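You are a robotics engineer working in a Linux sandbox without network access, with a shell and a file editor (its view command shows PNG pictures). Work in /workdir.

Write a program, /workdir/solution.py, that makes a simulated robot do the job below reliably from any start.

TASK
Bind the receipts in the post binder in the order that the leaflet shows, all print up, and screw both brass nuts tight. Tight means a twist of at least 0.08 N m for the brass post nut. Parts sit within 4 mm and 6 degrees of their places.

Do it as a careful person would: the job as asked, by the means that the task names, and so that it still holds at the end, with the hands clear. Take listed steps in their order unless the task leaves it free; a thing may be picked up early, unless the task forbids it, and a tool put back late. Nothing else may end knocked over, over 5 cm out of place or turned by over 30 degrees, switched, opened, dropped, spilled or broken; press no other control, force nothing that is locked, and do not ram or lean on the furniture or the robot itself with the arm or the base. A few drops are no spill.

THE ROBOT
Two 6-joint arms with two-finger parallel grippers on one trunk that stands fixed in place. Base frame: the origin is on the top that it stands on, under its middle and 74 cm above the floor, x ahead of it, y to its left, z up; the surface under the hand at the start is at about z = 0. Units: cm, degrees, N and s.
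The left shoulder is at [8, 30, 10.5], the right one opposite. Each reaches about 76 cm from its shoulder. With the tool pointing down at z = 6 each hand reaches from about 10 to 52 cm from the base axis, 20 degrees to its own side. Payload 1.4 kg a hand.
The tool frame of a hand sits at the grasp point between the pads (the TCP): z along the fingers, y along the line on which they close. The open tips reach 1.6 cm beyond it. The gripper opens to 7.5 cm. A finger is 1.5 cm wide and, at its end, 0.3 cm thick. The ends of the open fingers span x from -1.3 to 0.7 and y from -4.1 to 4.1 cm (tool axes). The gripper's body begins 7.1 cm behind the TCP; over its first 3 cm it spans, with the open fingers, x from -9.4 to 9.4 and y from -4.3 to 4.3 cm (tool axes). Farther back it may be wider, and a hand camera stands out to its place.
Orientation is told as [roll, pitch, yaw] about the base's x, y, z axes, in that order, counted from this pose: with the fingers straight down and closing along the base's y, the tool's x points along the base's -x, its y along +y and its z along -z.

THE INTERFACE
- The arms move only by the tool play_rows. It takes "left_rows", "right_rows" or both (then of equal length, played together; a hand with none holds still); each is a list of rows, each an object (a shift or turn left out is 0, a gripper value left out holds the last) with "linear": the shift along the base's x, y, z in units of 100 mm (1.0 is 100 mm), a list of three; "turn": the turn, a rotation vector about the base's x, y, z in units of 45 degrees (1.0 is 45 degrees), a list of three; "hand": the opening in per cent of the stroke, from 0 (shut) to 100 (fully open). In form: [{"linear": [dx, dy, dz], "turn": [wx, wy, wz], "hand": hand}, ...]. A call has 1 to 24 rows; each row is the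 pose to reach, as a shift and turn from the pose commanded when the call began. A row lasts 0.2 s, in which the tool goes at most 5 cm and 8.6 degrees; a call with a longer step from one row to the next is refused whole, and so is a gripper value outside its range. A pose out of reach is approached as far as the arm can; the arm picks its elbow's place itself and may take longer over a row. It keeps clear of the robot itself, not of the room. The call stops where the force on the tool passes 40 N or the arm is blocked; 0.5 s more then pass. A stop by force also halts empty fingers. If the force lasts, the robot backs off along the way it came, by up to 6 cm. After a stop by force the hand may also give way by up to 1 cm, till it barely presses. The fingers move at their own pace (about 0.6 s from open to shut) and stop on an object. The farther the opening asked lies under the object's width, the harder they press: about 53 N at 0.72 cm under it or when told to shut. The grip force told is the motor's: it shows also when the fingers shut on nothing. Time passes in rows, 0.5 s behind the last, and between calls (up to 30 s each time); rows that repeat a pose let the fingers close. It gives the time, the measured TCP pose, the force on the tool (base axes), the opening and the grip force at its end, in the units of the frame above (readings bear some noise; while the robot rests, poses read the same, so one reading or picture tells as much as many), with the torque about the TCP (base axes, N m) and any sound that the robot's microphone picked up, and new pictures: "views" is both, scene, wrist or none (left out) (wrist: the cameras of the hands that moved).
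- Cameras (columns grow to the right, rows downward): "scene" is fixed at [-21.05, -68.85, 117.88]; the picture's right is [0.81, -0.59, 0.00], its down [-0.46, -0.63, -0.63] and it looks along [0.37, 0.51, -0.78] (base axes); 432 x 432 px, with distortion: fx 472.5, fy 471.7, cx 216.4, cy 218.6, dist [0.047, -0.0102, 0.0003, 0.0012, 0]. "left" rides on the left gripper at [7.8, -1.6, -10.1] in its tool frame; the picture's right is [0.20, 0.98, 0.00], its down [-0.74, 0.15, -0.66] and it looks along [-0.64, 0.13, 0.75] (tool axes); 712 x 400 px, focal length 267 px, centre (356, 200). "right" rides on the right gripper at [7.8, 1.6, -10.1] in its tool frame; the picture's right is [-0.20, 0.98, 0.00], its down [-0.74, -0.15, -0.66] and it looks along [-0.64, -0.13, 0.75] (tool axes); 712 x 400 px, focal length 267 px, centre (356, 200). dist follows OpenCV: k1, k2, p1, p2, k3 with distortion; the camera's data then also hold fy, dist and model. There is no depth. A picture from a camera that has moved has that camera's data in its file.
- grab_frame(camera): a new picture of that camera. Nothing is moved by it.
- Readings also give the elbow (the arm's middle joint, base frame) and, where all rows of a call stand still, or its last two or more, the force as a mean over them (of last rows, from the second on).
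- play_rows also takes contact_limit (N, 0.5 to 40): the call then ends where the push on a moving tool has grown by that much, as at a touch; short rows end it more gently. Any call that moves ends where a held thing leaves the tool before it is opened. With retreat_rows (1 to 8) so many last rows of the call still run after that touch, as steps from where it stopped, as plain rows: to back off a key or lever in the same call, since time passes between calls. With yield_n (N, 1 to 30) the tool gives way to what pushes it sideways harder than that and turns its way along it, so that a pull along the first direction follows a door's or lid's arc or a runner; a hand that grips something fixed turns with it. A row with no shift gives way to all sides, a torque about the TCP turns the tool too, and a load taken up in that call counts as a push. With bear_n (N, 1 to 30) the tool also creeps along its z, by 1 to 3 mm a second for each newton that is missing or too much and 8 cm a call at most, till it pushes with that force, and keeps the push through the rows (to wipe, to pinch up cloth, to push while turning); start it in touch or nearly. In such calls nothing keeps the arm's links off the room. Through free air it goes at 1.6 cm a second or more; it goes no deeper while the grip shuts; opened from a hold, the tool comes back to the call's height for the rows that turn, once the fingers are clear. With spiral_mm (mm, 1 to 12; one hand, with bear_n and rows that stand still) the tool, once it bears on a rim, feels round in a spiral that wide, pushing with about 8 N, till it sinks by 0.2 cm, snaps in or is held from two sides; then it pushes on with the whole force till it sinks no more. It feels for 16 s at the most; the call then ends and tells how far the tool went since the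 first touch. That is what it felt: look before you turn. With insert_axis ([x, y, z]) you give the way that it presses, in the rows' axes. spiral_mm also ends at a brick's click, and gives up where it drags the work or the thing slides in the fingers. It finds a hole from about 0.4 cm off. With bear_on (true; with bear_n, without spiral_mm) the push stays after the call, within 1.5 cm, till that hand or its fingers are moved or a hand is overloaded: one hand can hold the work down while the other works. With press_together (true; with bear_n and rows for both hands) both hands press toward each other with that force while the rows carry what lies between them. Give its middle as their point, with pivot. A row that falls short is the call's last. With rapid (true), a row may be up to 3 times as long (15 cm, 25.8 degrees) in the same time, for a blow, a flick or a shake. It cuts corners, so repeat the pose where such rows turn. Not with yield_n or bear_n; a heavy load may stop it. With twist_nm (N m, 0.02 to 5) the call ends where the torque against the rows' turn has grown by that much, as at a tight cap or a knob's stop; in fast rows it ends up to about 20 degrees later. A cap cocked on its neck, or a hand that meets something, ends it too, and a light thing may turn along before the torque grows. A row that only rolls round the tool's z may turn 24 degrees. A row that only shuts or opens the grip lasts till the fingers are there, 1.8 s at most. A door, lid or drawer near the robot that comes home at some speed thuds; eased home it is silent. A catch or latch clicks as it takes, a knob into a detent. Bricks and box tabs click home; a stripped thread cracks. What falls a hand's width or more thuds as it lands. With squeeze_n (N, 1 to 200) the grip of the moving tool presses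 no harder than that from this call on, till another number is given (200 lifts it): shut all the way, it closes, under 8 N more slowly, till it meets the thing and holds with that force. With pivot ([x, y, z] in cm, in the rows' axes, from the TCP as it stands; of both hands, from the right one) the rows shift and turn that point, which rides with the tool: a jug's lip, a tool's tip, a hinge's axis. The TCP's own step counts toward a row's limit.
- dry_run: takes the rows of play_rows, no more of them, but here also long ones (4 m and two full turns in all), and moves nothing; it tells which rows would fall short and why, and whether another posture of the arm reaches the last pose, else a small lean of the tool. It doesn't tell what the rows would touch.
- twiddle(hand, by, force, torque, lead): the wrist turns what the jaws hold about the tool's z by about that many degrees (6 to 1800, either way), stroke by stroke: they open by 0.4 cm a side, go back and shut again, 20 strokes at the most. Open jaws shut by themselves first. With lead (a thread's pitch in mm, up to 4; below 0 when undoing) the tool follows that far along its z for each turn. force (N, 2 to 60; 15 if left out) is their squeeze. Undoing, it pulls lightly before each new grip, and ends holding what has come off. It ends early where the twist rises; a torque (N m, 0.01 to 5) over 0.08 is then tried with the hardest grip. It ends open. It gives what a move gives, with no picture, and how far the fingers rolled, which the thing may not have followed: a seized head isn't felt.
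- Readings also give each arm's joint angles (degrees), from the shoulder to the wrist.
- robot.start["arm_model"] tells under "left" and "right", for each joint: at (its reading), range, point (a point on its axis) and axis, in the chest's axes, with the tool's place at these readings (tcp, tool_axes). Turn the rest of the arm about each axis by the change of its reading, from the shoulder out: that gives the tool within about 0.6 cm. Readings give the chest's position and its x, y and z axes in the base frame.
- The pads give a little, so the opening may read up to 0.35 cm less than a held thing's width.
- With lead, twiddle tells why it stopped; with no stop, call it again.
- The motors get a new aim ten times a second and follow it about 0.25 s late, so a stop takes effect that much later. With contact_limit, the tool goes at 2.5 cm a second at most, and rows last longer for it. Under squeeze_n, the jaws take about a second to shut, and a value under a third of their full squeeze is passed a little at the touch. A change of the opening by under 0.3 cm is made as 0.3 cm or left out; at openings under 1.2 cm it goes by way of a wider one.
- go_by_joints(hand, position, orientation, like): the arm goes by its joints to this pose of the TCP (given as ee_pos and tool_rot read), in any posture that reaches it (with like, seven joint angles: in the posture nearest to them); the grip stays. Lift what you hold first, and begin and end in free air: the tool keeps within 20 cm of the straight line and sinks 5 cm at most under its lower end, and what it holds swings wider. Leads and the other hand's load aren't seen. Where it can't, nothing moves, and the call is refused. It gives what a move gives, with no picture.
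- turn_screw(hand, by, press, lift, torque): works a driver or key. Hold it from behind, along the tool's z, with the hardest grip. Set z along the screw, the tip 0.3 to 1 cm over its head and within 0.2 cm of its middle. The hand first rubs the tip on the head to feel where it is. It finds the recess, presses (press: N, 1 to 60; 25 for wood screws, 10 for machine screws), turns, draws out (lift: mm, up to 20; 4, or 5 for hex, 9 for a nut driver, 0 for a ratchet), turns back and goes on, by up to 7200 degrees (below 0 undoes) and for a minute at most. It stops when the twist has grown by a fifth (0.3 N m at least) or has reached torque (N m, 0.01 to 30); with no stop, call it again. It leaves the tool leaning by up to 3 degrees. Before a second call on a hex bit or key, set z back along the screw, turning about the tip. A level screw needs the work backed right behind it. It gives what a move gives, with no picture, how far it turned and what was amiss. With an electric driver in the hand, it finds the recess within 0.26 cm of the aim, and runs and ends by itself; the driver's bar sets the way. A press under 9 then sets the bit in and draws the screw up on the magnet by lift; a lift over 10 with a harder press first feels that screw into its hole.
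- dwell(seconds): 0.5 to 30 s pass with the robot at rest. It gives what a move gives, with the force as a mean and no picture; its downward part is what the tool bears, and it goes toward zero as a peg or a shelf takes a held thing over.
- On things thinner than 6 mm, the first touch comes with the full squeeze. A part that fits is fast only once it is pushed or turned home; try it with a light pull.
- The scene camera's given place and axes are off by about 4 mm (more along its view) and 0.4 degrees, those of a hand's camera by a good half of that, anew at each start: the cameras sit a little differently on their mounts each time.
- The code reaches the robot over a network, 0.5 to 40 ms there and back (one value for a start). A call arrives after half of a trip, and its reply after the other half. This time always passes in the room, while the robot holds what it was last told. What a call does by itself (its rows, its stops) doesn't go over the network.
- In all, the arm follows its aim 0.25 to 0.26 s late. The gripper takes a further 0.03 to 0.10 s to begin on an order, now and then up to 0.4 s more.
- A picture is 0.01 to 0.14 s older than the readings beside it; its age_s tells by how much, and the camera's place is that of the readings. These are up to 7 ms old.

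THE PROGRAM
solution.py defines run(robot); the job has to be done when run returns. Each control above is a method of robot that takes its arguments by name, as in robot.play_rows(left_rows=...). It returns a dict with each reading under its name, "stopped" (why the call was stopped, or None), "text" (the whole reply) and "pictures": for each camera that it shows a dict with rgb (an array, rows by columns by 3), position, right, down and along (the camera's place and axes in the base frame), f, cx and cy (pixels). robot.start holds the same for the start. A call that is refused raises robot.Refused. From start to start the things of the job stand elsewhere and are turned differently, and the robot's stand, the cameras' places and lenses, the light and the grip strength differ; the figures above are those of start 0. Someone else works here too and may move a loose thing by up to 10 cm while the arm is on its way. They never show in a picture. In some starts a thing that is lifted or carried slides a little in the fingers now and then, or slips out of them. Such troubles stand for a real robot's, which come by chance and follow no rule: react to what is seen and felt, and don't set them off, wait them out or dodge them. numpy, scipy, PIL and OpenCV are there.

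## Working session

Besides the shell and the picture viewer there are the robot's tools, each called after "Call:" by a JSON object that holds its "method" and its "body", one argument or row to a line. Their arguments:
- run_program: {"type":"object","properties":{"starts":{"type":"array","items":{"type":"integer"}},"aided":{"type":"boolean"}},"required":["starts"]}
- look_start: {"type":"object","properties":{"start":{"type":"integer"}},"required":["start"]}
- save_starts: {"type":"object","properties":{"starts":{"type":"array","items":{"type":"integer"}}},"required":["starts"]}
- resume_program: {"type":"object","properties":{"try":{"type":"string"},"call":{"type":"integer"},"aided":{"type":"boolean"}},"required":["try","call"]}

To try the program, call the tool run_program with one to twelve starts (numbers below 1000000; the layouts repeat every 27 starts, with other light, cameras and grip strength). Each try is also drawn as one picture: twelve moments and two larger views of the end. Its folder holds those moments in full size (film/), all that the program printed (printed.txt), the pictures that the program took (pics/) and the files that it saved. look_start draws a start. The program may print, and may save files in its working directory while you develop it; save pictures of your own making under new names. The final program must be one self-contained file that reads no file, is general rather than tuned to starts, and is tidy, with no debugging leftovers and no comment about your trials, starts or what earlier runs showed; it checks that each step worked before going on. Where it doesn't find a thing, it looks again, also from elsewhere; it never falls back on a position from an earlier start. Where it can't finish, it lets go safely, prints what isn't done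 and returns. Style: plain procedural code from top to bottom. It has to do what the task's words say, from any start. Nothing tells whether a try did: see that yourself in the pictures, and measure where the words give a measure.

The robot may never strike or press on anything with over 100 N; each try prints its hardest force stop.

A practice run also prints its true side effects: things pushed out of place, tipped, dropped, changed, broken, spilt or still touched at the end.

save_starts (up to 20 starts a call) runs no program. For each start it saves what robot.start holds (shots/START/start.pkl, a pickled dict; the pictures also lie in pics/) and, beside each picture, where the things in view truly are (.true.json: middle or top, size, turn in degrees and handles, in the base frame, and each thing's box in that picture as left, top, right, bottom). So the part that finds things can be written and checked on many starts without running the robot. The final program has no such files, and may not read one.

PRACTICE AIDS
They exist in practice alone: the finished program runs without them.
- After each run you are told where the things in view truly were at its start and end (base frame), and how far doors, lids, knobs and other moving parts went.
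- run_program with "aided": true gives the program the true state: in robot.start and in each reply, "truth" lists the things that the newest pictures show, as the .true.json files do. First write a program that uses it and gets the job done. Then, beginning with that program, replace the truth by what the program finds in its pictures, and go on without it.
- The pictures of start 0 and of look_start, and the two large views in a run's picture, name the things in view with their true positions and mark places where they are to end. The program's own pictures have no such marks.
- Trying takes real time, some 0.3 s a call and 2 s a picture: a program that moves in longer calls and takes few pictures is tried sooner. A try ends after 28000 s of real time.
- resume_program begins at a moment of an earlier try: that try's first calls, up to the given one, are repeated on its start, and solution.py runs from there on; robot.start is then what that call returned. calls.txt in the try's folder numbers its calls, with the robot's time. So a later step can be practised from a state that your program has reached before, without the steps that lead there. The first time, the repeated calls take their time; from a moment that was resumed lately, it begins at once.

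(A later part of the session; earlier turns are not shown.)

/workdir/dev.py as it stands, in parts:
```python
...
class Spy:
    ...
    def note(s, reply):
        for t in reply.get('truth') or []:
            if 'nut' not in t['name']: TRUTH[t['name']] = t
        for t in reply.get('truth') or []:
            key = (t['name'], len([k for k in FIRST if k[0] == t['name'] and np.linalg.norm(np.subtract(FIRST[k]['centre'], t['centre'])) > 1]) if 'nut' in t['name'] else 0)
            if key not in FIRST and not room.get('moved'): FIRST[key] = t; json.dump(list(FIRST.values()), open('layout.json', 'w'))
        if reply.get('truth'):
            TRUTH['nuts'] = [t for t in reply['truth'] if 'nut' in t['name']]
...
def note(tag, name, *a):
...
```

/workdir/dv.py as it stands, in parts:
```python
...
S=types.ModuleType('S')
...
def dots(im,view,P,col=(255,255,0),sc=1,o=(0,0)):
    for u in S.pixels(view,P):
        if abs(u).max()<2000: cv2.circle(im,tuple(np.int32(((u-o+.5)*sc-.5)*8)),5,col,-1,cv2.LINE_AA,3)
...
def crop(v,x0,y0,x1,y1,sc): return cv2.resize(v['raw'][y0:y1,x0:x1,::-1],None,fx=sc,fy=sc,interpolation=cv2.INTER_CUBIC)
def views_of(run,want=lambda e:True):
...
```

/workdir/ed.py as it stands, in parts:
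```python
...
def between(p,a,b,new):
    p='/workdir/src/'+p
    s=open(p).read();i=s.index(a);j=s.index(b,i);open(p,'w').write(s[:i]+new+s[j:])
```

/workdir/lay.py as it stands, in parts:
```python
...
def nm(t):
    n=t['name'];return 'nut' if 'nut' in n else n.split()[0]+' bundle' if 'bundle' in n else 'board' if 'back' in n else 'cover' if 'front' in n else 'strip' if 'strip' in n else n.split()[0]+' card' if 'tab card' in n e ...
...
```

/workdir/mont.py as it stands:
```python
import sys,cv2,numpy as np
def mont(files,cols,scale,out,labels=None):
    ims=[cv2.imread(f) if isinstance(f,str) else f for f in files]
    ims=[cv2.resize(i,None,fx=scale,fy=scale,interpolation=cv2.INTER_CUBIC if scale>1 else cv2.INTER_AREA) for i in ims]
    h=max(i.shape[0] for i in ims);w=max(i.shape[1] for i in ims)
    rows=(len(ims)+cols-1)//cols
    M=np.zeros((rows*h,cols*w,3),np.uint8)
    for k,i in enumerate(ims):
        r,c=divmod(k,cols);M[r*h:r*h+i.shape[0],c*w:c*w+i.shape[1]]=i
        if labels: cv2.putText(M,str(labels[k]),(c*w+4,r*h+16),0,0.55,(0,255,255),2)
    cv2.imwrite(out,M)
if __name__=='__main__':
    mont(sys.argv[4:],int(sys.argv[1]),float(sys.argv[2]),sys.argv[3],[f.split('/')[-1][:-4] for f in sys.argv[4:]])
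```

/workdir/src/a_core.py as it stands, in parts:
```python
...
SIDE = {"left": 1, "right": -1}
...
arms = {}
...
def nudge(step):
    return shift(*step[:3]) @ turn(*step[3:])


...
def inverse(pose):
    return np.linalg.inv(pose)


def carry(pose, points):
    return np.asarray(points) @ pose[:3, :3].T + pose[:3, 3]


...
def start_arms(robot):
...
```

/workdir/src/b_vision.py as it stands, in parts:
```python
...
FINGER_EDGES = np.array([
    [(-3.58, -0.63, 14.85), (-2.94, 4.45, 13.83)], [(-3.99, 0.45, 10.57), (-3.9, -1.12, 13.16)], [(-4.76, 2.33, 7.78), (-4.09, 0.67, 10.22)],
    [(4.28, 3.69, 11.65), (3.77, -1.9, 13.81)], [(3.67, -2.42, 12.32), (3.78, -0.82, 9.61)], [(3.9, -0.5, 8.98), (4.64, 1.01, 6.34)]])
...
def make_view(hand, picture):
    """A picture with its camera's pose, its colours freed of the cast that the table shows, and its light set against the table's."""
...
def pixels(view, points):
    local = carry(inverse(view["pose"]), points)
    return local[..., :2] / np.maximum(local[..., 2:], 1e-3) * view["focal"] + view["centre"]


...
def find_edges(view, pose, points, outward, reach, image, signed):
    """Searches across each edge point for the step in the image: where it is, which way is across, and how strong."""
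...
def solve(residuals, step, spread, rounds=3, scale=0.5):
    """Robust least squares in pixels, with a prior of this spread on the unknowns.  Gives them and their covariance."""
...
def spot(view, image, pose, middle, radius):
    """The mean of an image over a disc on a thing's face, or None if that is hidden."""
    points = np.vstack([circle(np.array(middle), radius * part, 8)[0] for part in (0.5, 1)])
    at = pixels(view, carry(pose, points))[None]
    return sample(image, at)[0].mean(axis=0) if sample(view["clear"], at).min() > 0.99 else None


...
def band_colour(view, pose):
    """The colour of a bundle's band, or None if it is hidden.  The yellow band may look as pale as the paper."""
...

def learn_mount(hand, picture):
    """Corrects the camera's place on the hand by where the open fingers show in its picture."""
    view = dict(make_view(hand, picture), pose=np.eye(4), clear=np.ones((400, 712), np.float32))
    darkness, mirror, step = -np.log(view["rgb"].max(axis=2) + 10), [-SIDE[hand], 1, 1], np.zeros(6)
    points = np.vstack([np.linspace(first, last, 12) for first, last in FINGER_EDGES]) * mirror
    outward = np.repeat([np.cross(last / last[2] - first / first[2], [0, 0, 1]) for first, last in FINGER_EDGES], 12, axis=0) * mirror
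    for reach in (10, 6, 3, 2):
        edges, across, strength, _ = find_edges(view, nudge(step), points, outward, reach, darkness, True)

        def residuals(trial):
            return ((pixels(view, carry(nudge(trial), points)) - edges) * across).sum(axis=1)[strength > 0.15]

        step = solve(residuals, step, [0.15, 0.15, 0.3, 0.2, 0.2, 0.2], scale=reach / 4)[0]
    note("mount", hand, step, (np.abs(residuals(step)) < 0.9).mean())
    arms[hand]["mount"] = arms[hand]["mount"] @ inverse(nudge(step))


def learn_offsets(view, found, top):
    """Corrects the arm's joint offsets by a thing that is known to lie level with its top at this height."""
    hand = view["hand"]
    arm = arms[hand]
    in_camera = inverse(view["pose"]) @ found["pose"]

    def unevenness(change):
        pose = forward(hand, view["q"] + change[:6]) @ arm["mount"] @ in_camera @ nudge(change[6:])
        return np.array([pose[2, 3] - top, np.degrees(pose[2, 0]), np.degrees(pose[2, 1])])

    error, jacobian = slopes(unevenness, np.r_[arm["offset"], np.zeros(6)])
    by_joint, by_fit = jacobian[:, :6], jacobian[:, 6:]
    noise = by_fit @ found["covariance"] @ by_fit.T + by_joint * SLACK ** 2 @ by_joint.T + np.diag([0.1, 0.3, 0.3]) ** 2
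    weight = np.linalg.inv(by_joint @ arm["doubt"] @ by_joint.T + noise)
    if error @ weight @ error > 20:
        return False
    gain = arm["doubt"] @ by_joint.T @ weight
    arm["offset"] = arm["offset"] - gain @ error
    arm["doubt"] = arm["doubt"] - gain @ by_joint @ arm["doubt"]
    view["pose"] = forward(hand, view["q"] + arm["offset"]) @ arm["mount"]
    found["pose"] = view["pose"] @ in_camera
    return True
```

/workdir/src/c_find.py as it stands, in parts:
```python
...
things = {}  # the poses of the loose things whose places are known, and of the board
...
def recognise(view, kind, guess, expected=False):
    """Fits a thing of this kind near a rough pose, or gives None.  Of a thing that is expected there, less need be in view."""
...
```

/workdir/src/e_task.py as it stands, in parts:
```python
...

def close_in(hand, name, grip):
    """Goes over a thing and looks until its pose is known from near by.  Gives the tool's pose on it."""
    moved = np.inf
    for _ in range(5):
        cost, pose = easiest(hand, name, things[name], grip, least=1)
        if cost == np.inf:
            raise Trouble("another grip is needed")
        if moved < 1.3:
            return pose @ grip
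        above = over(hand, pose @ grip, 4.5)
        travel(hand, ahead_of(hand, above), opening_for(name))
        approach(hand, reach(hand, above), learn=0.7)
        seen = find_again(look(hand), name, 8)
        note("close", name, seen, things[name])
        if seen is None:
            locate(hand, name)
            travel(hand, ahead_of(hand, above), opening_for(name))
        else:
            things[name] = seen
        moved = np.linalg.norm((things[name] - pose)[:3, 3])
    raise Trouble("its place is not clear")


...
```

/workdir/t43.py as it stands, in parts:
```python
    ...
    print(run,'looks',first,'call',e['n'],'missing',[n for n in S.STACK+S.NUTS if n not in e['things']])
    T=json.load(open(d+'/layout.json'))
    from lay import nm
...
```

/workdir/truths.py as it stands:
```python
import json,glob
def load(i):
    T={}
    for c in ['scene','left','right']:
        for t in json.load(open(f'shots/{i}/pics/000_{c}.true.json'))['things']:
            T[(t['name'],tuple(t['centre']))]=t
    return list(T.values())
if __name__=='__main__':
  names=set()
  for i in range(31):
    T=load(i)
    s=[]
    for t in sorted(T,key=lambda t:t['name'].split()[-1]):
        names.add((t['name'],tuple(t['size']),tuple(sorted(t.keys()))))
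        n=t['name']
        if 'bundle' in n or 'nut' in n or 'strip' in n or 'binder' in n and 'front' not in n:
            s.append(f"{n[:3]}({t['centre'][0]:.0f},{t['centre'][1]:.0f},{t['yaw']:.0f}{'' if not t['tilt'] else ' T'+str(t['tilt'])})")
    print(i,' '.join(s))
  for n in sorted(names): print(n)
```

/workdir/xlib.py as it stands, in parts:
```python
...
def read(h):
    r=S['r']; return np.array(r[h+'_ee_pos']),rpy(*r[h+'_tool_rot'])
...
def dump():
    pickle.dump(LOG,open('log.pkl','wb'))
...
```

View /workdir/v/a.png

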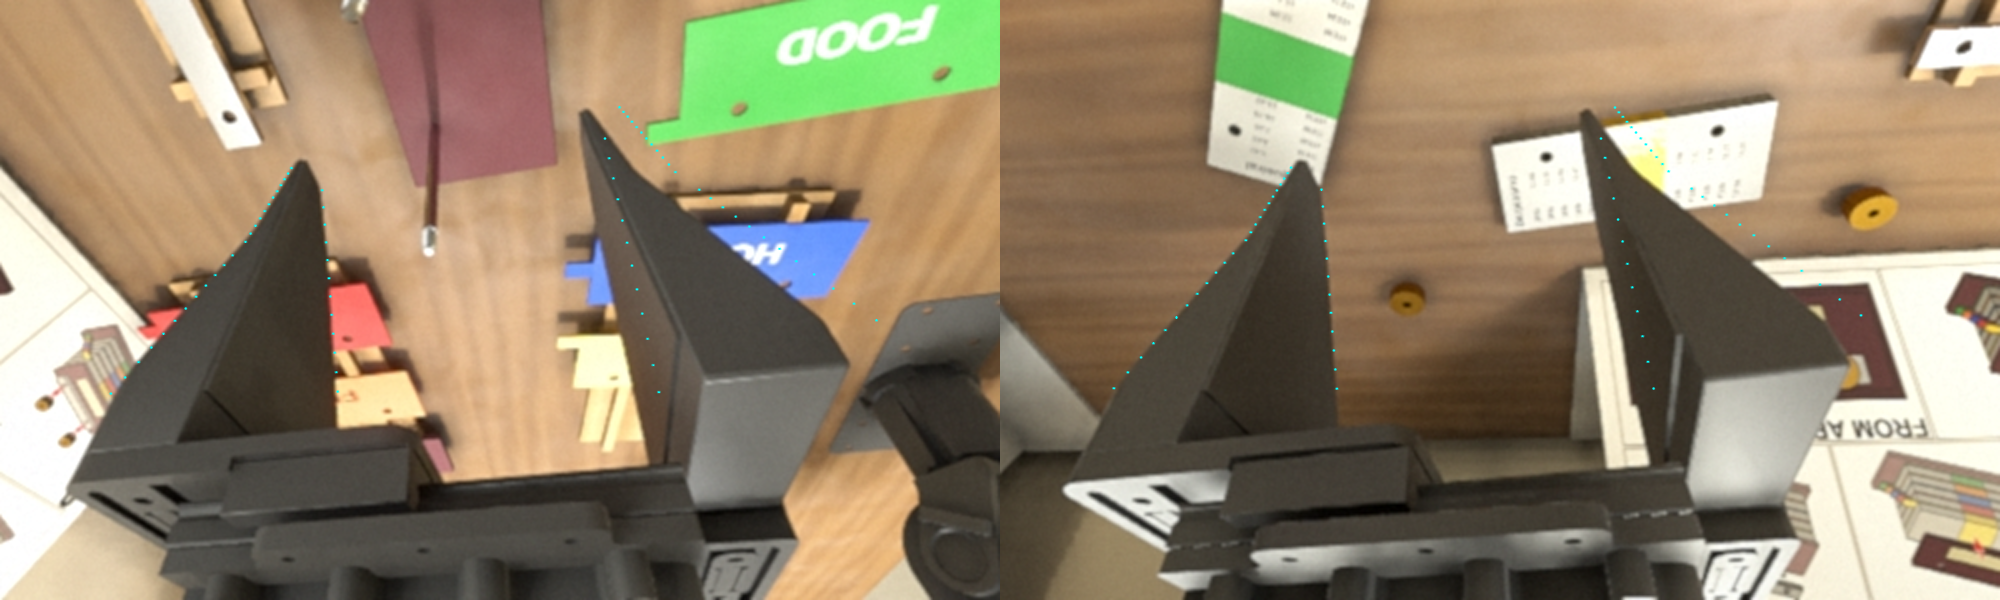

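```bash
cd /workdir; cat ed.py; python3 - <<'E'
from ed import *
between('b_vision.py','def learn_mount(','def learn_offsets(','''def fit_fingers(view, step):
    """How many points of the open fingers' edges agree, and the fingers' displacement before the camera, fitted from this guess."""
    darkness, mirror = -np.log(view["rgb"].max(axis=2) + 10), [-SIDE[view["hand"]], 1, 1]
    points = np.vstack([np.linspace(first, last, 12) for first, last in FINGER_EDGES]) * mirror
    outward = np.repeat([np.cross(last / last[2] - first / first[2], [0, 0, 1]) for first, last in FINGER_EDGES], 12, axis=0) * mirror
    for reach in (10, 6, 3, 2):
        edges, across, strength, _ = find_edges(view, nudge(step), points, outward, reach, darkness, True)

        def residuals(trial):
            return ((pixels(view, carry(nudge(trial), points)) - edges) * across).sum(axis=1)[strength > 0.15]

        step = solve(residuals, step, [0.15, 0.15, 0.3, 0.2, 0.2, 0.2], scale=reach / 4)[0]
    return (np.abs(residuals(step)) < 0.9).sum(), step


def learn_mount(hand, picture):
    """Corrects the camera's place on the hand by where the open fingers show in its picture."""
    view = dict(make_view(hand, picture), pose=np.eye(4), clear=np.ones((400, 712), np.float32))
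    guesses = [np.array([x, 0, z, 0, 0, 0]) for x in (0, -0.3, 0.3) for z in (0, -0.7, 0.7)]
    agreeing, step = max((fit_fingers(view, guess) for guess in guesses), key=lambda found: found[0])
    note("mount", hand, step, agreeing)
    arms[hand]["mount"] = arms[hand]["mount"] @ inverse(nudge(step))


''')
E
cat > t50.py <<'E'
from dv import *
res=[]
def nt(tag,h,step,ag): res.append((cur,h,ag,step))
S.note=nt
ds=sorted(glob.glob('shots/*/pics'))+sorted(glob.glob('runs/031*/pics'))+sorted(glob.glob('runs/029*/pics'))
st=pickle.load(open('/workdir/shots/0/start.pkl','rb'))
for cur in ds:
    S.start_arms(types.SimpleNamespace(start=st))
    for h in('left','right'):
        f=glob.glob(cur+f'/*{h}.png');f=sorted(f)[0];pic=json.load(open(f[:-4]+'.json'));pic['rgb']=cv2.imread(f)[...,::-1]
        S.learn_mount(h,pic)
a=np.array([r[2] for r in res]);print(np.sort(a)[:20],np.median(a));print(np.std([r[3] for r in res],axis=0))
for r in res:
    if r[2]<58 or abs(r[3][2])>.6: print(r)
E
time python3 t50.py
```

```text
def edit(p,pairs):
    p='/workdir/src/'+p if '/' not in p and p[1]=='_' else p
    s=open(p).read()
    for a,b in pairs:
        assert s.count(a)==1,(p,s.count(a),a[:70])
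        s=s.replace(a,b)
    open(p,'w').write(s)
def between(p,a,b,new):
    p='/workdir/src/'+p
    s=open(p).read();i=s.index(a);j=s.index(b,i);open(p,'w').write(s[:i]+new+s[j:])
[52 52 56 60 60 61 61 61 61 61 62 62 62 62 62 62 62 63 63 63] 68.0
[0.1  0.1  0.27 0.1  0.11 0.09]
('shots/101/pics', 'right', np.int64(52), array([-0.12,  0.15,  0.23, -0.09, -0.05,  0.01]))
('shots/102/pics', 'right', np.int64(71), array([-0.04, -0.12,  0.62, -0.07, -0.11, -0.11]))
('shots/109/pics', 'right', np.int64(56), array([-0.18,  0.23,  0.04, -0.17, -0.24, -0.15]))
('shots/124/pics', 'right', np.int64(52), array([-0.05, -0.08,  0.46, -0.04, -0.08, -0.08]))
('shots/135/pics', 'left', np.int64(65), array([-0.08,  0.03, -0.61,  0.06, -0.03,  0.01]))
('shots/14/pics', 'left', np.int64(66), array([-0.13,  0.06, -1.05,  0.16, -0.19, -0.15]))
('runs/031_start55/pics', 'right', np.int64(69), array([-0.23,  0.18,  0.7 , -0.26, -0.15, -0.09]))
real	0m42.464s
user	0m40.683s
sys	0m1.765s
```

```bash
cd /workdir; cat > t51.py <<'E'
from dv import *
st=pickle.load(open('/workdir/shots/0/start.pkl','rb'));ims=[];res=[]
S.note=lambda t,h,step,ag: res.append(step)
for cur,h in (('14','left'),('101','right'),('124','right'),('109','right')):
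    S.start_arms(types.SimpleNamespace(start=st))
    f=sorted(glob.glob(f'shots/{cur}/pics/*{h}.png'))[0];pic=json.load(open(f[:-4]+'.json'));pic['rgb']=cv2.imread(f)[...,::-1];print(pic['f'],pic['cx'],pic['cy'])
    S.learn_mount(h,pic);v=dict(S.make_view(h,pic),pose=np.eye(4),raw=pic['rgb'])
    pts=np.vstack([np.linspace(a,b,12) for a,b in S.FINGER_EDGES])*[-S.SIDE[h],1,1]
    im=crop(v,110,110,610,340,1.6);dots(im,v,S.carry(S.nudge(res[-1]),pts),sc=1.6,o=(110,110));ims.append(im)
mont(ims,2,1,'v/a.png')
E
python3 t51.py
```

```text
266.7 356.0 200.0
266.7 356.0 200.0
266.7 356.0 200.0
266.7 356.0 200.0
```

View /workdir/v/a.png

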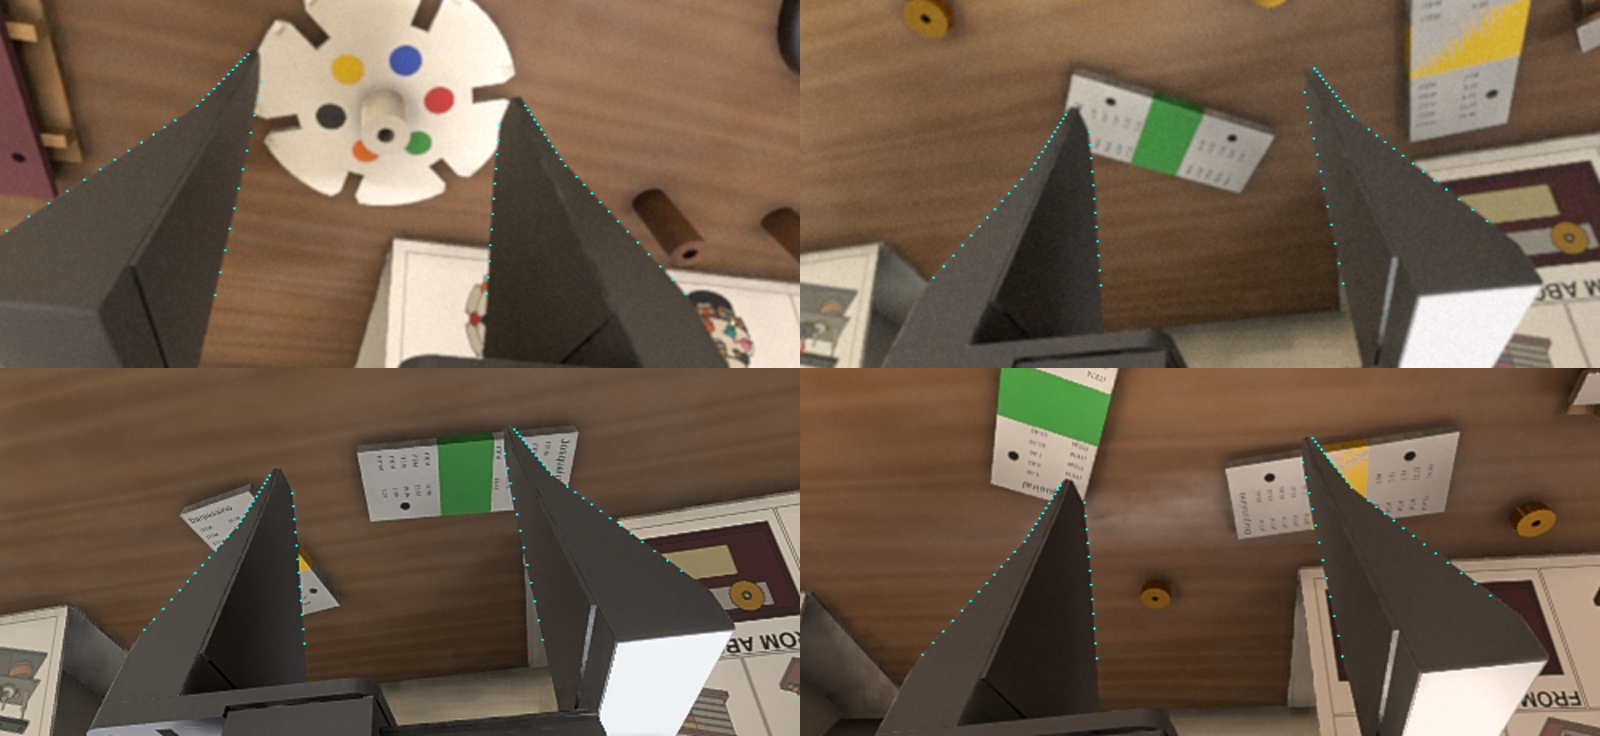

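```bash
cd /workdir; cat > t52.py <<'E'
from dv import *
from lay import nm
out=[]
for d in sorted(glob.glob('runs/031*')+glob.glob('runs/029*')):
    run=d.split('/')[1];T=[t for t in json.load(open(d+'/layout.json')) if 'bundle' in t['name']];k=0
    try:
      for v in views_of(run,lambda e:e['tag'] in('look_at','close_in') and len(e['bound'])<10 and e['n']<500):
        k+=1
        if k>36: break
        for name,p in list(S.things.items()):
            if 'bundle' not in name: continue
            u=S.pixels(v,p[None,:3,3])[0]
            if not(60<u[0]<650 and 20<u[1]<330): continue
            t=min(T,key=lambda t:np.linalg.norm(p[:2,3]-t['centre'][:2]))
            if np.linalg.norm(p[:2,3]-t['centre'][:2])>4: continue
            f=S.recognise(v,'bundle',p,True)
            if f is None: continue
            hs=[S.spot(v,v['hue'],f['pose'],(0,y,0),.6) for y in(-2,-1,0,1,2)];rs=[S.spot(v,v['rgb'],f['pose'],(0,y,0),.6) for y in(-2,-1,0,1,2)]
            ps=[S.spot(v,v['rgb'],f['pose'],(x,y,0),.3) for x in(-2.2,2.2) for y in(-2,0)]
            hs=[h for h in hs if h is not None];rs=[h for h in rs if h is not None];ps=[h for h in ps if h is not None]
            if hs and ps: out.append((run,v['log']['n'],nm(t),name,np.median(hs,axis=0),np.median(rs,axis=0),np.median(ps,axis=0),S.arms[v['hand']]['cast'].copy(),S.band_colour(v,f['pose'])))
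    except Exception as e: print(run,repr(e))
pickle.dump(out,open('bands.pkl','wb'))
E
time python3 t52.py; cat > t53.py <<'E'
import pickle,numpy as np
np.set_printoptions(precision=2,suppress=True,linewidth=200)
B=pickle.load(open('bands.pkl','rb'));print(len(B))
for c in('red','orange','yellow','green','blue'):
    R=[b for b in B if b[2].startswith(c)];h=np.array([b[4] for b in R])-[.02,-.03];a=np.degrees(np.arctan2(h[:,1],h[:,0]));n=np.linalg.norm(h,axis=1)
    print(c,len(R),'angle',np.percentile(a[n>.15],[0,2,10,50,90,98,100]).round(),'norm',np.percentile(n,[0,2,10,50,100]))
    for b in [b for b in R if b[8]!=c or b[3]!=b[2]][:6]: print('   ',b)
E
python3 t53.py | cut -c1-220
```

```text
263
red 38 angle [-3. -3. -2. -0.  1.  2.  2.] norm [0.71 0.76 0.88 0.99 1.23]
orange 58 angle [-96. -93. -54. -47. -35. -33. -33.] norm [0.17 0.23 0.38 0.69 1.  ]
    ('031_start77', 20, 'orange bundle', 'yellow bundle', array([ 0.22, -0.27], dtype=float32), array([254.11, 227.77, 162.18], dtype=float32), array([251.8 , 251.65, 250.35], dtype=float32), array([-0.  , -0.05]), 'oran
    ('031_start77', 22, 'orange bundle', 'yellow bundle', array([ 0.39, -0.3 ], dtype=float32), array([250.31, 207.17, 143.02], dtype=float32), array([246.04, 239.31, 232.76], dtype=float32), array([ 0.01, -0.05]), 'oran
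    ('031_start77', 30, 'orange bundle', 'yellow bundle', array([-0.  , -0.26], dtype=float32), array([254.25, 251.65, 180.41], dtype=float32), array([253.69, 253.45, 253.46], dtype=float32), array([ 0.01, -0.06]), 'yell
    ('031_start77', 30, 'orange bundle', 'orange bundle', array([-0.  , -0.26], dtype=float32), array([254.24, 251.65, 180.4 ], dtype=float32), array([253.69, 253.45, 253.46], dtype=float32), array([ 0.01, -0.06]), 'yell
    ('031_start77', 48, 'orange bundle', 'yellow bundle', array([ 0.36, -0.3 ], dtype=float32), array([254.22, 213.68, 147.95], dtype=float32), array([249.03, 246.04, 239.03], dtype=float32), array([ 0.02, -0.05]), 'oran
    ('031_start77', 121, 'orange bundle', 'orange bundle', array([ 0.06, -0.2 ], dtype=float32), array([229.34, 221.66, 176.62], dtype=float32), array([230.35, 232.34, 234.76], dtype=float32), array([-0.02, -0.02]), 'yel
yellow 64 angle [-100.  -91.  -89.  -83.  -80.  -75.  -71.] norm [0.   0.01 0.15 0.74 1.18]
green 51 angle [-147. -146. -142. -139. -136. -135. -135.] norm [0.46 0.54 0.67 0.83 0.94]
blue 52 angle [112. 113. 113. 116. 121. 123. 124.] norm [0.37 0.38 0.51 0.7  0.88]
real	0m36.689s
user	0m34.661s
sys	0m1.744s
```

```bash
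cd /workdir; grep -n "first nut" runs/031_start81/notes.txt | head -3 | cut -c1-150; grep "stroke\|TROUBLE" runs/031_start81/notes.txt | sed 's/ [0-9]*s\]/]/; s/  */ /g; s/T\[32.*y-/y-/; s/t0 z.*//' | tail -48 | cut -c1-130
```

```text
315:[478 885s] == plan first nut right straight lean -10 along 0 [-4.    1.7   8.45] [  -0.    0. -100.] from [ 36.59 -26.16   1.3 ] [ 0.  0. -0.]
321:[485 903s] close first nut [-0.06  0.13  0.  ] [0. 0. 0.] N[45.6, -24.4, 0.7] y-151.0 t0 z[0.0, 1.3] N[37.8, -26.4, 0.7] y-145.0 t0 z[0.0, 1.3]
323:[489 908s] held first nut ag 0.96 seen 0.52 d [ 0.09  0.01 -0.32] [0.23 1.8  0.  ] N[45.6, -24.4, 0.7] y-151.0 t0 z[0.0, 1.3] N[37.9, -26.4, 4.6] 
[36] TROUBLE green card another grip is needed
[224] TROUBLE blue bundle a move was stopped
[241] TROUBLE blue bundle a move was stopped
[510] stroke 0 z 8.94 at 39 of 39 F [3.1, -5.4, 2.5] T [-0.15, 0.0, 0.12] w 2.1 g 15.6 y-90.0 
[518] stroke 0 z 8.90 at 39 of 39 F [3.3, -5.4, 1.3] T [-0.14, -0.05, 0.07] w 1.99 g 15.9 y-90.0 
[526] stroke 0 z 8.85 at 39 of 39 F [2.7, -4.7, 1.0] T [-0.16, -0.03, 0.06] w 1.99 g 15.6 y-90.0 
[534] stroke 0 z 8.81 at 39 of 39 F [5.0, -6.3, 2.0] T [-0.05, 0.04, 0.12] w 1.99 g 16.2 y-90.0 
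[542] stroke 0 z 8.72 at 39 of 39 F [4.7, -4.7, 0.5] T [-0.2, -0.08, 0.12] w 1.99 g 16.0 y-90.0 
[550] stroke 0 z 8.69 at 39 of 39 F [2.2, -5.4, 1.6] T [-0.21, -0.12, 0.1] w 1.99 g 15.8 y-90.0 
[558] stroke 0 z 8.61 at 39 of 39 F [2.4, -4.3, -0.1] T [-0.2, -0.11, 0.17] w 1.99 g 15.9 y-91.0 
[566] stroke 0 z 8.55 at 39 of 39 F [2.7, -3.7, 1.1] T [-0.11, -0.01, 0.11] w 1.99 g 15.9 y-90.0 
[574] stroke 0 z 8.54 at 39 of 39 F [3.7, -5.0, 2.3] T [-0.19, -0.07, 0.14] w 1.99 g 16.2 y-90.0 
[581] stroke 1 z 8.49 at 18 of 39 F [0.3, 0.3, 1.0] T [-0.04, 0.07, -0.18] w 1.99 g 15.8 y-90.0 
[587] stroke 0 z 8.49 at 9 of 10 F [-7.0, 3.5, -4.0] T [0.02, -0.17, 0.12] w 1.96 g 24.6 y-90.0 
[593] stroke 1 z 8.52 at 5 of 39 F [5.8, -1.6, 3.4] T [-0.11, -0.02, -0.27] w 1.99 g 15.6 y-90.0 
[599] stroke 0 z 8.44 at 9 of 10 F [-7.2, 3.5, -4.4] T [0.07, -0.08, 0.14] w 2.06 g 25.9 y-91.0 
[605] stroke 1 z 8.43 at 6 of 39 F [4.7, -1.7, 2.7] T [-0.1, -0.11, -0.05] w 2.01 g 16.3 y-91.0 
[611] stroke 0 z 8.47 at 9 of 10 F [-6.0, 3.8, -4.6] T [0.03, 0.03, 0.11] w 2.06 g 25.1 y-91.0 
[617] stroke 1 z 8.49 at 6 of 39 F [7.4, -3.2, 5.0] T [-0.15, -0.04, -0.08] w 1.99 g 15.6 y-91.0 
[623] stroke 0 z 8.50 at 10 of 10 F [-6.0, 4.1, -3.9] T [0.06, 0.07, 0.12] w 2.04 g 25.1 y-91.0 
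[629] stroke 1 z 8.54 at 5 of 39 F [7.0, -2.8, 3.6] T [-0.1, -0.08, -0.05] w 1.99 g 15.4 y-91.0 
[635] stroke 0 z 8.50 at 10 of 10 F [-6.7, 5.6, -4.9] T [-0.01, 0.0, 0.08] w 2.04 g 24.8 y-91.0 
[641] stroke 1 z 8.51 at 6 of 39 F [5.5, -3.5, 4.2] T [-0.08, 0.01, -0.05] w 2.01 g 16.0 y-91.0 
[643] TROUBLE first nut it does not get tight
[661] stroke 1 z 8.67 at 5 of 39 F [6.7, -3.1, 4.4] T [-0.11, -0.07, -0.15] w 1.99 g 15.7 y-91.0 
[667] stroke 0 z 8.62 at 10 of 10 F [-4.4, 1.8, -2.2] T [0.13, 0.07, 0.11] w 2.04 g 25.5 y-91.0 
[673] stroke 1 z 8.54 at 6 of 39 F [6.7, -3.4, 4.7] T [-0.1, -0.05, -0.02] w 2.01 g 16.8 y-91.0 
[679] stroke 0 z 8.56 at 9 of 10 F [-8.4, 4.3, -4.1] T [0.01, -0.13, 0.11] w 2.06 g 26.1 y-91.0 
[686] stroke 1 z 8.55 at 5 of 39 F [7.0, -2.6, 2.9] T [-0.12, -0.09, -0.08] w 1.99 g 15.8 y-91.0 
[692] stroke 0 z 8.57 at 10 of 10 F [-7.9, 3.1, -4.0] T [0.03, -0.09, 0.09] w 2.04 g 25.8 y-91.0 
[698] stroke 1 z 8.55 at 6 of 39 F [5.8, -3.0, 4.7] T [-0.08, -0.08, -0.09] w 1.99 g 15.6 y-91.0 
[704] stroke 0 z 8.56 at 10 of 10 F [-6.4, 2.4, -4.6] T [0.06, 0.06, 0.16] w 2.04 g 25.6 y-91.0 
[710] stroke 1 z 8.47 at 6 of 39 F [6.3, -2.9, 4.7] T [-0.15, -0.06, -0.09] w 1.99 g 15.5 y-91.0 
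[716] stroke 0 z 8.54 at 10 of 10 F [-7.3, 4.5, -4.1] T [-0.02, -0.02, 0.11] w 2.06 g 26.1 y-91.0 
[722] stroke 1 z 8.54 at 6 of 39 F [4.4, -1.6, 2.2] T [-0.08, -0.07, -0.06] w 1.99 g 15.8 y-91.0 
[728] stroke 0 z 8.55 at 10 of 10 F [-8.3, 4.6, -3.4] T [-0.01, -0.1, 0.11] w 2.04 g 25.6 y-91.0 
[734] stroke 1 z 8.60 at 5 of 39 F [7.0, -2.7, 4.6] T [-0.13, -0.07, -0.11] w 1.99 g 14.8 y-91.0 
[740] stroke 0 z 8.57 at 10 of 10 F [-5.0, 1.9, -3.9] T [0.07, 0.03, 0.11] w 2.04 g 25.6 y-91.0 
[746] stroke 1 z 8.54 at 6 of 39 F [7.3, -2.8, 4.5] T [-0.09, -0.04, -0.05] w 1.99 g 15.5 y-91.0 
[752] stroke 0 z 8.52 at 10 of 10 F [-7.0, 4.5, -3.7] T [-0.03, -0.05, 0.14] w 2.06 g 25.8 y-91.0 
[758] stroke 1 z 8.52 at 6 of 39 F [6.7, -2.4, 4.4] T [-0.14, -0.06, -0.09] w 1.99 g 15.4 y-91.0 
[764] stroke 0 z 8.57 at 10 of 10 F [-3.8, 1.6, -1.9] T [-0.02, 0.02, 0.17] w 2.04 g 25.6 y-91.0 
[770] stroke 1 z 8.57 at 6 of 39 F [8.0, -2.6, 5.3] T [-0.13, -0.04, -0.09] w 1.99 g 15.0 y-91.0 
[776] stroke 0 z 8.54 at 10 of 10 F [-4.4, 2.7, -2.8] T [0.04, 0.04, 0.14] w 2.06 g 26.4 y-91.0 
[778] TROUBLE first nut it does not get tight
[791] stroke 1 z 8.69 at 6 of 39 F [6.2, -3.4, 4.7] T [-0.12, -0.04, -0.05] w 2.01 g 15.9 y-91.0 
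[797] stroke 0 z 8.58 at 9 of 10 F [-4.9, 3.7, -3.6] T [-0.03, 0.11, 0.15] w 2.06 g 25.4 y-91.0 
```

```bash
cd /workdir; for s in 63 71 78 60 57; do echo $s; grep "stroke" runs/031_start$s/notes.txt | sed 's/ [0-9]*s\]/]/; s/  */ /g; s/T\[3.*y-/y-/; s/t0 z.*//; s/F \[.*\] w/w/' | grep -A3 -m1 "stroke 1 " | head -8| cut -c1-130; done
```

```text
63
[561] stroke 1 z 8.51 at 21 of 39 w 1.98 g 17.0 y-91.0 
[567] stroke 2 z 8.48 at 1 of 10 w 2.0 g 25.1 y-92.0 
[573] stroke 3 z 8.53 at 1 of 10 w 1.98 g 23.1 y-93.0 
[607] stroke 0 z 9.03 at 39 of 39 w 1.98 g 19.9 y-93.0 
71
[539] stroke 1 z 8.96 at 3 of 39 w 1.99 g 16.2 y-89.0 
[546] stroke 0 z 8.88 at 9 of 10 w 1.96 g 27.3 y-89.0 
[552] stroke 1 z 8.92 at 4 of 39 w 1.99 g 15.7 y-89.0 
[558] stroke 0 z 8.88 at 8 of 10 w 2.03 g 24.7 y-89.0 
78
[569] stroke 1 z 8.71 at 2 of 40 w 2.03 g 19.5 y-91.0 
[575] stroke 2 z 8.70 at 4 of 10 w 1.99 g 24.2 y-91.0 
[581] stroke 0 z 8.72 at 9 of 10 w 2.07 g 28.1 y-92.0 
[587] stroke 1 z 8.70 at 2 of 40 w 1.99 g 16.4 y-92.0 
60
[865] stroke 1 z 8.52 at 5 of 40 w 2.0 g 16.0 y-92.0 
[872] stroke 2 z 8.37 at 4 of 10 w 2.07 g 22.7 y-92.0 
[878] stroke 3 z 8.48 at 1 of 10 w 2.0 g 23.1 y-94.0 
[983] stroke 0 z 8.92 at 39 of 39 w 2.09 g 16.9 y-94.0 
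57
[586] stroke 1 z 8.70 at 20 of 39 w 1.99 g 16.8 y-90.0 
[592] stroke 2 z 8.66 at 2 of 10 w 2.07 g 23.7 y-90.0 
[598] stroke 0 z 8.72 at 10 of 10 w 2.1 g 26.7 y-91.0 
[604] stroke 1 z 8.63 at 1 of 39 w 2.1 g 18.6 y-91.0 
```

```bash
cd /workdir; cat > t54.py <<'E'
import pickle,glob,sys,re
for run in sys.argv[1:]:
    d=glob.glob(f'runs/{run}*')[0];L=pickle.load(open(d+'/log.pkl','rb'))
    st={int(m[1]):m[2]+'@'+m[3] for m in re.finditer(r'\[(\d+) \d+s\] stroke (\d) z \S+ at (\d+ of \d+)',open(d+'/notes.txt').read())}
    out=[];prev=None;ns=[e['n'] for e in L if e['tag']=='centre_on_nut']
    for e in L:
        if e['tag'] not in('centre_on_nut','measure_binder','look_at') or not ns or e['n']<ns[0]: continue
        b=e['truth']['binder back board'];N=[t for t in e['truth']['nuts'] if t['centre'][2]>7]
        N=sorted(N,key=lambda t:-t['centre'][1])
        s=[v for k,v in st.items() if prev is not None and prev<k<e['n']]
        if s and (len(out) or s[0][0]!='0'): out.append(f"{s[0].replace(' of ','/')}→"+','.join(f"{t['yaw']-b['yaw']:.0f}({t['foot_top_z'][1]})" for t in N[:2])+f" b{b['yaw']:.0f}")
        elif s: last=','.join(f"{t['yaw']-b['yaw']:.0f}({t['foot_top_z'][1]})" for t in N[:2])
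        prev=e['n']
    print(run,last,' | '.join(out[:16]))
E
python3 t54.py 031_start81 031_start63 031_start71 031_start78 031_start60 031_start57
```

```text
031_start81 222(8.7) 1@18/39→123(8.7) b-90 | 0@9/10→123(8.7) b-90 | 1@5/39→117(8.7) b-90 | 0@9/10→116(8.7) b-91 | 1@6/39→116(8.7) b-91 | 0@9/10→116(8.7) b-91 | 1@6/39→116(8.7) b-91 | 0@10/10→116(8.7) b-91 | 1@5/39→116(8.7) b-91 | 0@10/10→116(8.7) b-91 | 1@6/39→116(8.7) b-91 | 1@5/39→116(8.7) b-91 | 0@10/10→116(8.7) b-91 | 1@6/39→116(8.7) b-91 | 0@9/10→116(8.7) b-91 | 1@5/39→116(8.7) b-91
031_start63 236(8.7) 1@21/39→116(8.7) b-91 | 2@1/10→114(8.7) b-92 | 3@1/10→114(8.7) b-93 | 0@39/39→114(8.7),1(9.1) b-93 | 0@39/39→114(8.7),136(9.0) b-93 | 0@39/39→114(8.7),269(9.0) b-93 | 0@39/39→114(8.7),44(8.9) b-93 | 0@39/39→114(8.7),179(8.9) b-93 | 0@39/39→114(8.7),-47(8.8) b-93 | 0@39/39→113(8.7),90(8.8) b-93 | 0@39/39→113(8.7),225(8.7) b-93
031_start71 236(8.7) 1@3/39→146(9.1) b-89 | 0@9/10→144(9.1) b-89 | 1@4/39→140(9.1) b-89 | 0@8/10→137(9.1) b-89 | 1@1/39→137(9.1) b-89 | 2@4/10→131(9.1) b-89 | 0@10/10→111(9.1) b-89 | 0@39/39→243(9.1) b-89 | 0@39/39→17(9.0) b-89 | 0@39/39→153(9.0) b-89 | 0@39/39→-73(8.9) b-89 | 0@39/39→63(8.9) b-89 | 0@39/39→197(8.8) b-89 | 0@39/39→-27(8.8) b-89 | 0@39/39→106(8.7) b-89 | 0@39/39→242(8.7) b-89
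031_start78 -23(8.7) 1@2/40→-33(8.7) b-91 | 2@4/10→-33(8.7) b-91 | 0@9/10→-33(8.7) b-92 | 1@2/40→-33(8.7) b-92 | 2@5/10→-34(8.7) b-92 | 3@5/10→-34(8.7) b-92 | 1@1/39→-34(8.7),-39(9.1) b-95 | 0@9/10→-34(8.7),-56(9.1) b-95 | 0@39/39→-34(8.7),71(9.1) b-95 | 0@39/39→-34(8.7),195(9.0) b-95 | 0@39/39→-34(8.7),-41(9.0) b-95 | 0@39/39→-34(8.7),91(8.9) b-95 | 0@39/39→-34(8.7),225(8.9) b-95 | 0@39/39→-34(8.7),1(8.8) b-95
031_start60 -71(8.7) 1@5/40→-84(8.7) b-92 | 2@4/10→270(8.7) b-92 | 3@1/10→270(8.7) b-94 | 0@39/39→270(8.7),76(9.1) b-94 | 0@39/39→270(8.7),195(9.0) b-94 | 0@39/39→270(8.7),-32(9.0) b-94 | 0@39/39→270(8.7),101(8.9) b-94
031_start57 8(8.7) 1@20/39→255(8.7) b-90 | 2@2/10→250(8.7) b-90 | 0@10/10→251(8.7) b-91 | 1@1/39→251(8.7) b-91 | 2@1/10→251(8.7) b-91 | 3@1/10→251(8.7) b-91
```

```bash
cd /workdir; cat > t55.py <<'E'
import pickle,glob,sys,re,numpy as np
for run,lo,hi in (('031_start71',520,585),('031_start78',690,740),('031_start63',585,612),('031_start81',492,520)):
    d=glob.glob(f'runs/{run}*')[0];L=pickle.load(open(d+'/log.pkl','rb'))
    print(run)
    for e in L:
        if lo<=e['n']<=hi:
            b=e['truth']['binder back board'];N=[t for t in e['truth']['nuts'] if t['centre'][2]>7];s=e['truth'].get('steel clamp strip')
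            print('  ',e['n'],e['tag'],[(t['centre'],t['yaw'],t['tilt'],t['foot_top_z']) for t in N],b['centre'][:2],b['yaw'],s['foot_top_z'],s['tilt'])
E
python3 t55.py | cut -c1-200; ./nt 031_start71 520 580 60 | grep -v "stud\|top cover\|top strip" | cut -c1-140 | sed 's/N\[.*//'
```

```text
031_start71
   523 see_held [] [32.5, 37.7] -89.0 [7.4, 7.9] 0
   525 see_held [([33.8, 42.3, 11.3], 77.0, 1, [10.6, 12.0])] [32.5, 37.7] -89.0 [7.4, 7.9] 0
   528 see_held [([34.2, 42.3, 8.5], 78.0, 0, [7.9, 9.2])] [32.5, 37.7] -89.0 [7.4, 7.9] 0
   531 bind [([34.2, 42.3, 8.5], 78.0, 0, [7.9, 9.2])] [32.5, 37.7] -89.0 [7.4, 7.9] 0
   534 measure_binder [([34.2, 42.3, 8.5], 78.0, 0, [7.9, 9.2])] [32.5, 37.7] -89.0 [7.4, 7.9] 0
   537 centre_on_nut [([34.2, 42.3, 8.5], 78.0, 0, [7.9, 9.2])] [32.5, 37.7] -89.0 [7.4, 7.9] 0
   543 centre_on_nut [([34.2, 42.3, 8.5], 57.0, 0, [7.8, 9.1])] [32.5, 37.7] -89.0 [7.3, 7.9] 0
   550 centre_on_nut [([34.2, 42.3, 8.5], 55.0, 0, [7.8, 9.1])] [32.5, 37.7] -89.0 [7.3, 7.9] 0
   556 centre_on_nut [([34.2, 42.3, 8.5], 51.0, 0, [7.8, 9.1])] [32.5, 37.6] -89.0 [7.3, 7.9] 0
   562 centre_on_nut [([34.2, 42.3, 8.5], 48.0, 0, [7.8, 9.1])] [32.5, 37.6] -89.0 [7.3, 7.9] 0
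   568 centre_on_nut [([34.2, 42.3, 8.5], 48.0, 0, [7.8, 9.1])] [32.5, 37.7] -89.0 [7.3, 7.9] 0
   575 centre_on_nut [([34.2, 42.3, 8.5], 42.0, 0, [7.8, 9.1])] [32.5, 37.7] -89.0 [7.3, 7.9] 0
   581 centre_on_nut [([34.2, 42.3, 8.5], 22.0, 0, [7.8, 9.1])] [32.5, 37.7] -89.0 [6.6, 8.0] 5
031_start78
   700 measure_binder [([34.4, 11.9, 8.0], -125.0, 0, [7.4, 8.7])] [32.5, 7.4] -92.0 [6.6, 7.1] 0
   703 close_in [([34.4, 11.9, 8.0], -125.0, 0, [7.4, 8.7])] [32.5, 7.4] -92.0 [6.6, 7.1] 0
   705 look_at [([34.4, 11.9, 8.0], -125.0, 0, [7.4, 8.7])] [32.5, 7.4] -92.0 [6.6, 7.1] 0
   709 close_in [([34.4, 11.9, 8.0], -125.0, 0, [7.4, 8.7])] [32.5, 7.4] -92.0 [6.6, 7.1] 0
   713 see_held [([34.4, 11.9, 8.0], -125.0, 0, [7.4, 8.7])] [32.5, 7.4] -92.0 [6.6, 7.1] 0
   715 see_held [([34.3, 4.2, 11.3], -134.0, 2, [10.6, 12.0]), ([34.4, 11.9, 8.0], -125.0, 0, [7.4, 8.7])] [32.5, 7.4] -92.0 [6.6, 7.1] 0
   719 see_held [([34.1, 4.0, 8.5], -133.0, 0, [7.8, 9.1]), ([34.4, 11.9, 8.0], -125.0, 0, [7.4, 8.7])] [32.5, 7.4] -92.0 [6.6, 7.1] 0
   722 bind [([34.1, 4.0, 8.5], -134.0, 0, [7.8, 9.1]), ([34.4, 11.9, 8.0], -125.0, 0, [7.4, 8.7])] [32.5, 7.4] -92.0 [6.6, 7.1] 0
   727 measure_binder [([34.1, 4.0, 8.5], -134.0, 0, [7.8, 9.1]), ([34.4, 11.9, 8.0], -125.0, 0, [7.4, 8.7])] [32.5, 7.4] -92.0 [6.6, 7.1] 0
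   730 centre_on_nut [([34.1, 4.0, 8.5], -134.0, 0, [7.8, 9.1]), ([34.4, 11.9, 8.0], -125.0, 0, [7.4, 8.7])] [32.5, 7.4] -92.0 [6.6, 7.1] 0
   739 centre_on_nut [([34.1, 3.8, 8.5], -134.0, 0, [7.8, 9.1]), ([34.9, 11.8, 8.0], -129.0, 0, [7.4, 8.7])] [32.7, 7.4] -95.0 [6.6, 7.1] 0
031_start63
   587 see_held [([34.4, 11.9, 8.0], 21.0, 0, [7.4, 8.7])] [32.5, 7.4] -93.0 [6.6, 7.1] 0
   589 see_held [([34.4, 11.9, 8.0], 21.0, 0, [7.4, 8.7]), ([33.7, 4.2, 10.6], 142.0, 0, [9.9, 11.3])] [32.5, 7.4] -93.0 [6.6, 7.1] 0
   593 see_held [([34.4, 11.9, 8.0], 21.0, 0, [7.4, 8.7]), ([34.0, 3.9, 8.5], 142.0, 0, [7.8, 9.1])] [32.5, 7.4] -93.0 [6.6, 7.1] 0
   596 bind [([34.4, 11.9, 8.0], 21.0, 0, [7.4, 8.7]), ([34.0, 3.9, 8.5], 142.0, 0, [7.8, 9.1])] [32.5, 7.4] -93.0 [6.6, 7.1] 0
   601 measure_binder [([34.4, 11.9, 8.0], 21.0, 0, [7.4, 8.7]), ([34.0, 3.9, 8.5], 142.0, 0, [7.8, 9.1])] [32.5, 7.4] -93.0 [6.6, 7.1] 0
   604 centre_on_nut [([34.4, 11.9, 8.0], 21.0, 0, [7.4, 8.7]), ([34.0, 3.9, 8.5], 142.0, 0, [7.8, 9.1])] [32.5, 7.4] -93.0 [6.6, 7.1] 0
   612 centre_on_nut [([34.4, 11.9, 8.0], 21.0, 0, [7.4, 8.7]), ([34.0, 3.9, 8.4], -92.0, 0, [7.8, 9.1])] [32.5, 7.4] -93.0 [6.6, 7.1] 0
031_start81
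   492 see_held [([34.0, 7.2, 10.5], 26.0, 2, [9.8, 11.1])] [32.4, 2.5] -90.0 [6.6, 7.1] 0
   495 see_held [([34.1, 7.1, 8.5], 25.0, 0, [7.8, 9.1])] [32.4, 2.5] -90.0 [6.6, 7.1] 0
   498 bind [([34.1, 7.1, 8.5], 25.0, 0, [7.8, 9.1])] [32.4, 2.5] -90.0 [6.6, 7.1] 0
   503 measure_binder [([34.1, 7.1, 8.5], 25.0, 0, [7.8, 9.1])] [32.4, 2.5] -90.0 [6.6, 7.1] 0
   506 centre_on_nut [([34.1, 7.1, 8.5], 25.0, 0, [7.8, 9.1])] [32.4, 2.5] -90.0 [6.6, 7.1] 0
   515 centre_on_nut [([34.1, 7.1, 8.4], 149.0, 0, [7.8, 9.1])] [32.4, 2.5] -90.0 [6.6, 7.1] 0
[521] gripped [-0.01 -0.08 0.04] F [2.2, 0.5, 5.2] T [-0.06, 0.12, -0.06] w 2.07 g 58.4
[523] held first nut ag 1.00 seen 0.49 d [ 0.04 -0.09 -0.22] [-0.14 2.01 -0. ] 
[525] held first nut ag 1.00 seen 0.51 d [-0.01 0.01 0.02] [-0.04 0.93 0. ] 
[527] dip [0.08 0.14] exp [0.06 0.05] gap 0.69 sunk 0.61 F [-3.6, -0.4, 3.9] T [-0.04, -0.13, -0.02] w 2.07 g 58.3
[528] held first nut ag 0.83 seen 0.49 d [-0.09 -0.04 0.11] [0.13 1.5 0. ] 
[528] lowered [0.02 0.01 0.06] F [-3.6, -0.4, 3.9] T [-0.04, -0.13, -0.02] w 2.07 g 58.3
[531] top first nut ag 0.83 seen 1.00 d [-0.2 -0.01 8.15] [ 0.02 -0.18 0. ] 
[534] top first nut ag 0.85 seen 1.00 d [-0.22 0.07 8.06] [-0.2 -0.23 0. ] 
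[537] top first nut ag 0.96 seen 1.00 d [-0.25 -0.07 -0.19] [ 0. -0.43 0. ] 
[539] stroke 1 z 8.96 at 3 of 39 F [1.3, 1.6, 1.7] T [0.03, -0.07, -0.23] w 1.99 g 16.2 T[32.5, 37.7] y-89.0 t0 z[0.0, 8.3]
[543] top first nut ag 0.89 seen 1.00 d [-0.02 0.01 -0.08] [ 0.08 -0.37 -0. ] 
[546] stroke 0 z 8.88 at 9 of 10 F [-5.4, -3.2, -3.8] T [-0.01, 0.09, 0.25] w 1.96 g 27.3 T[32.5, 37.7] y-89.0 t0 z[0.0, 8.3]
[550] top first nut ag 0.89 seen 1.00 d [ 0.02 -0.02 0.04] [ 0.18 -0.36 -0. ] 
[552] stroke 1 z 8.92 at 4 of 39 F [3.8, 3.6, 4.0] T [-0.04, -0.17, -0.28] w 1.99 g 15.7 T[32.5, 37.6] y-89.0 t0 z[0.0, 8.3]
[556] top first nut ag 0.93 seen 1.00 d [-0.01 0.02 -0.04] [ 0.02 -0.39 -0. ] 
[558] stroke 0 z 8.88 at 8 of 10 F [-5.0, -4.1, -3.3] T [-0.09, 0.02, 0.08] w 2.03 g 24.7 T[32.5, 37.6] y-89.0 t0 z[0.0, 8.3]
[562] top first nut ag 0.93 seen 1.00 d [-0.01 0.02 -0.01] [ 0.03 -0.4 -0. ] 
[564] stroke 1 z 8.87 at 1 of 39 F [4.4, 3.8, 3.0] T [0.1, -0.03, -0.23] w 2.13 g 17.5 T[32.5, 37.7] y-89.0 t0 z[0.0, 8.3]
[568] top first nut ag 0.89 seen 1.00 d [-0. -0.02 0.01] [ 0.08 -0.41 0. ] 
[571] stroke 2 z 8.88 at 4 of 10 F [-1.2, -0.8, -0.1] T [0.04, 0.05, 0.01] w 2.09 g 28.8 T[32.5, 37.7] y-89.0 t0 z[0.0, 8.3]
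[575] top first nut ag 0.94 seen 1.00 d [ 0.01 -0.01 -0.01] [ 0.08 -0.36 -0. ] 
[577] stroke 0 z 8.87 at 10 of 10 F [-5.6, -5.5, -4.5] T [0.09, 0.13, 0.11] w 2.07 g 27.5 T[32.5, 37.7] y-89.0 t0 z[0.0, 8.3]
```

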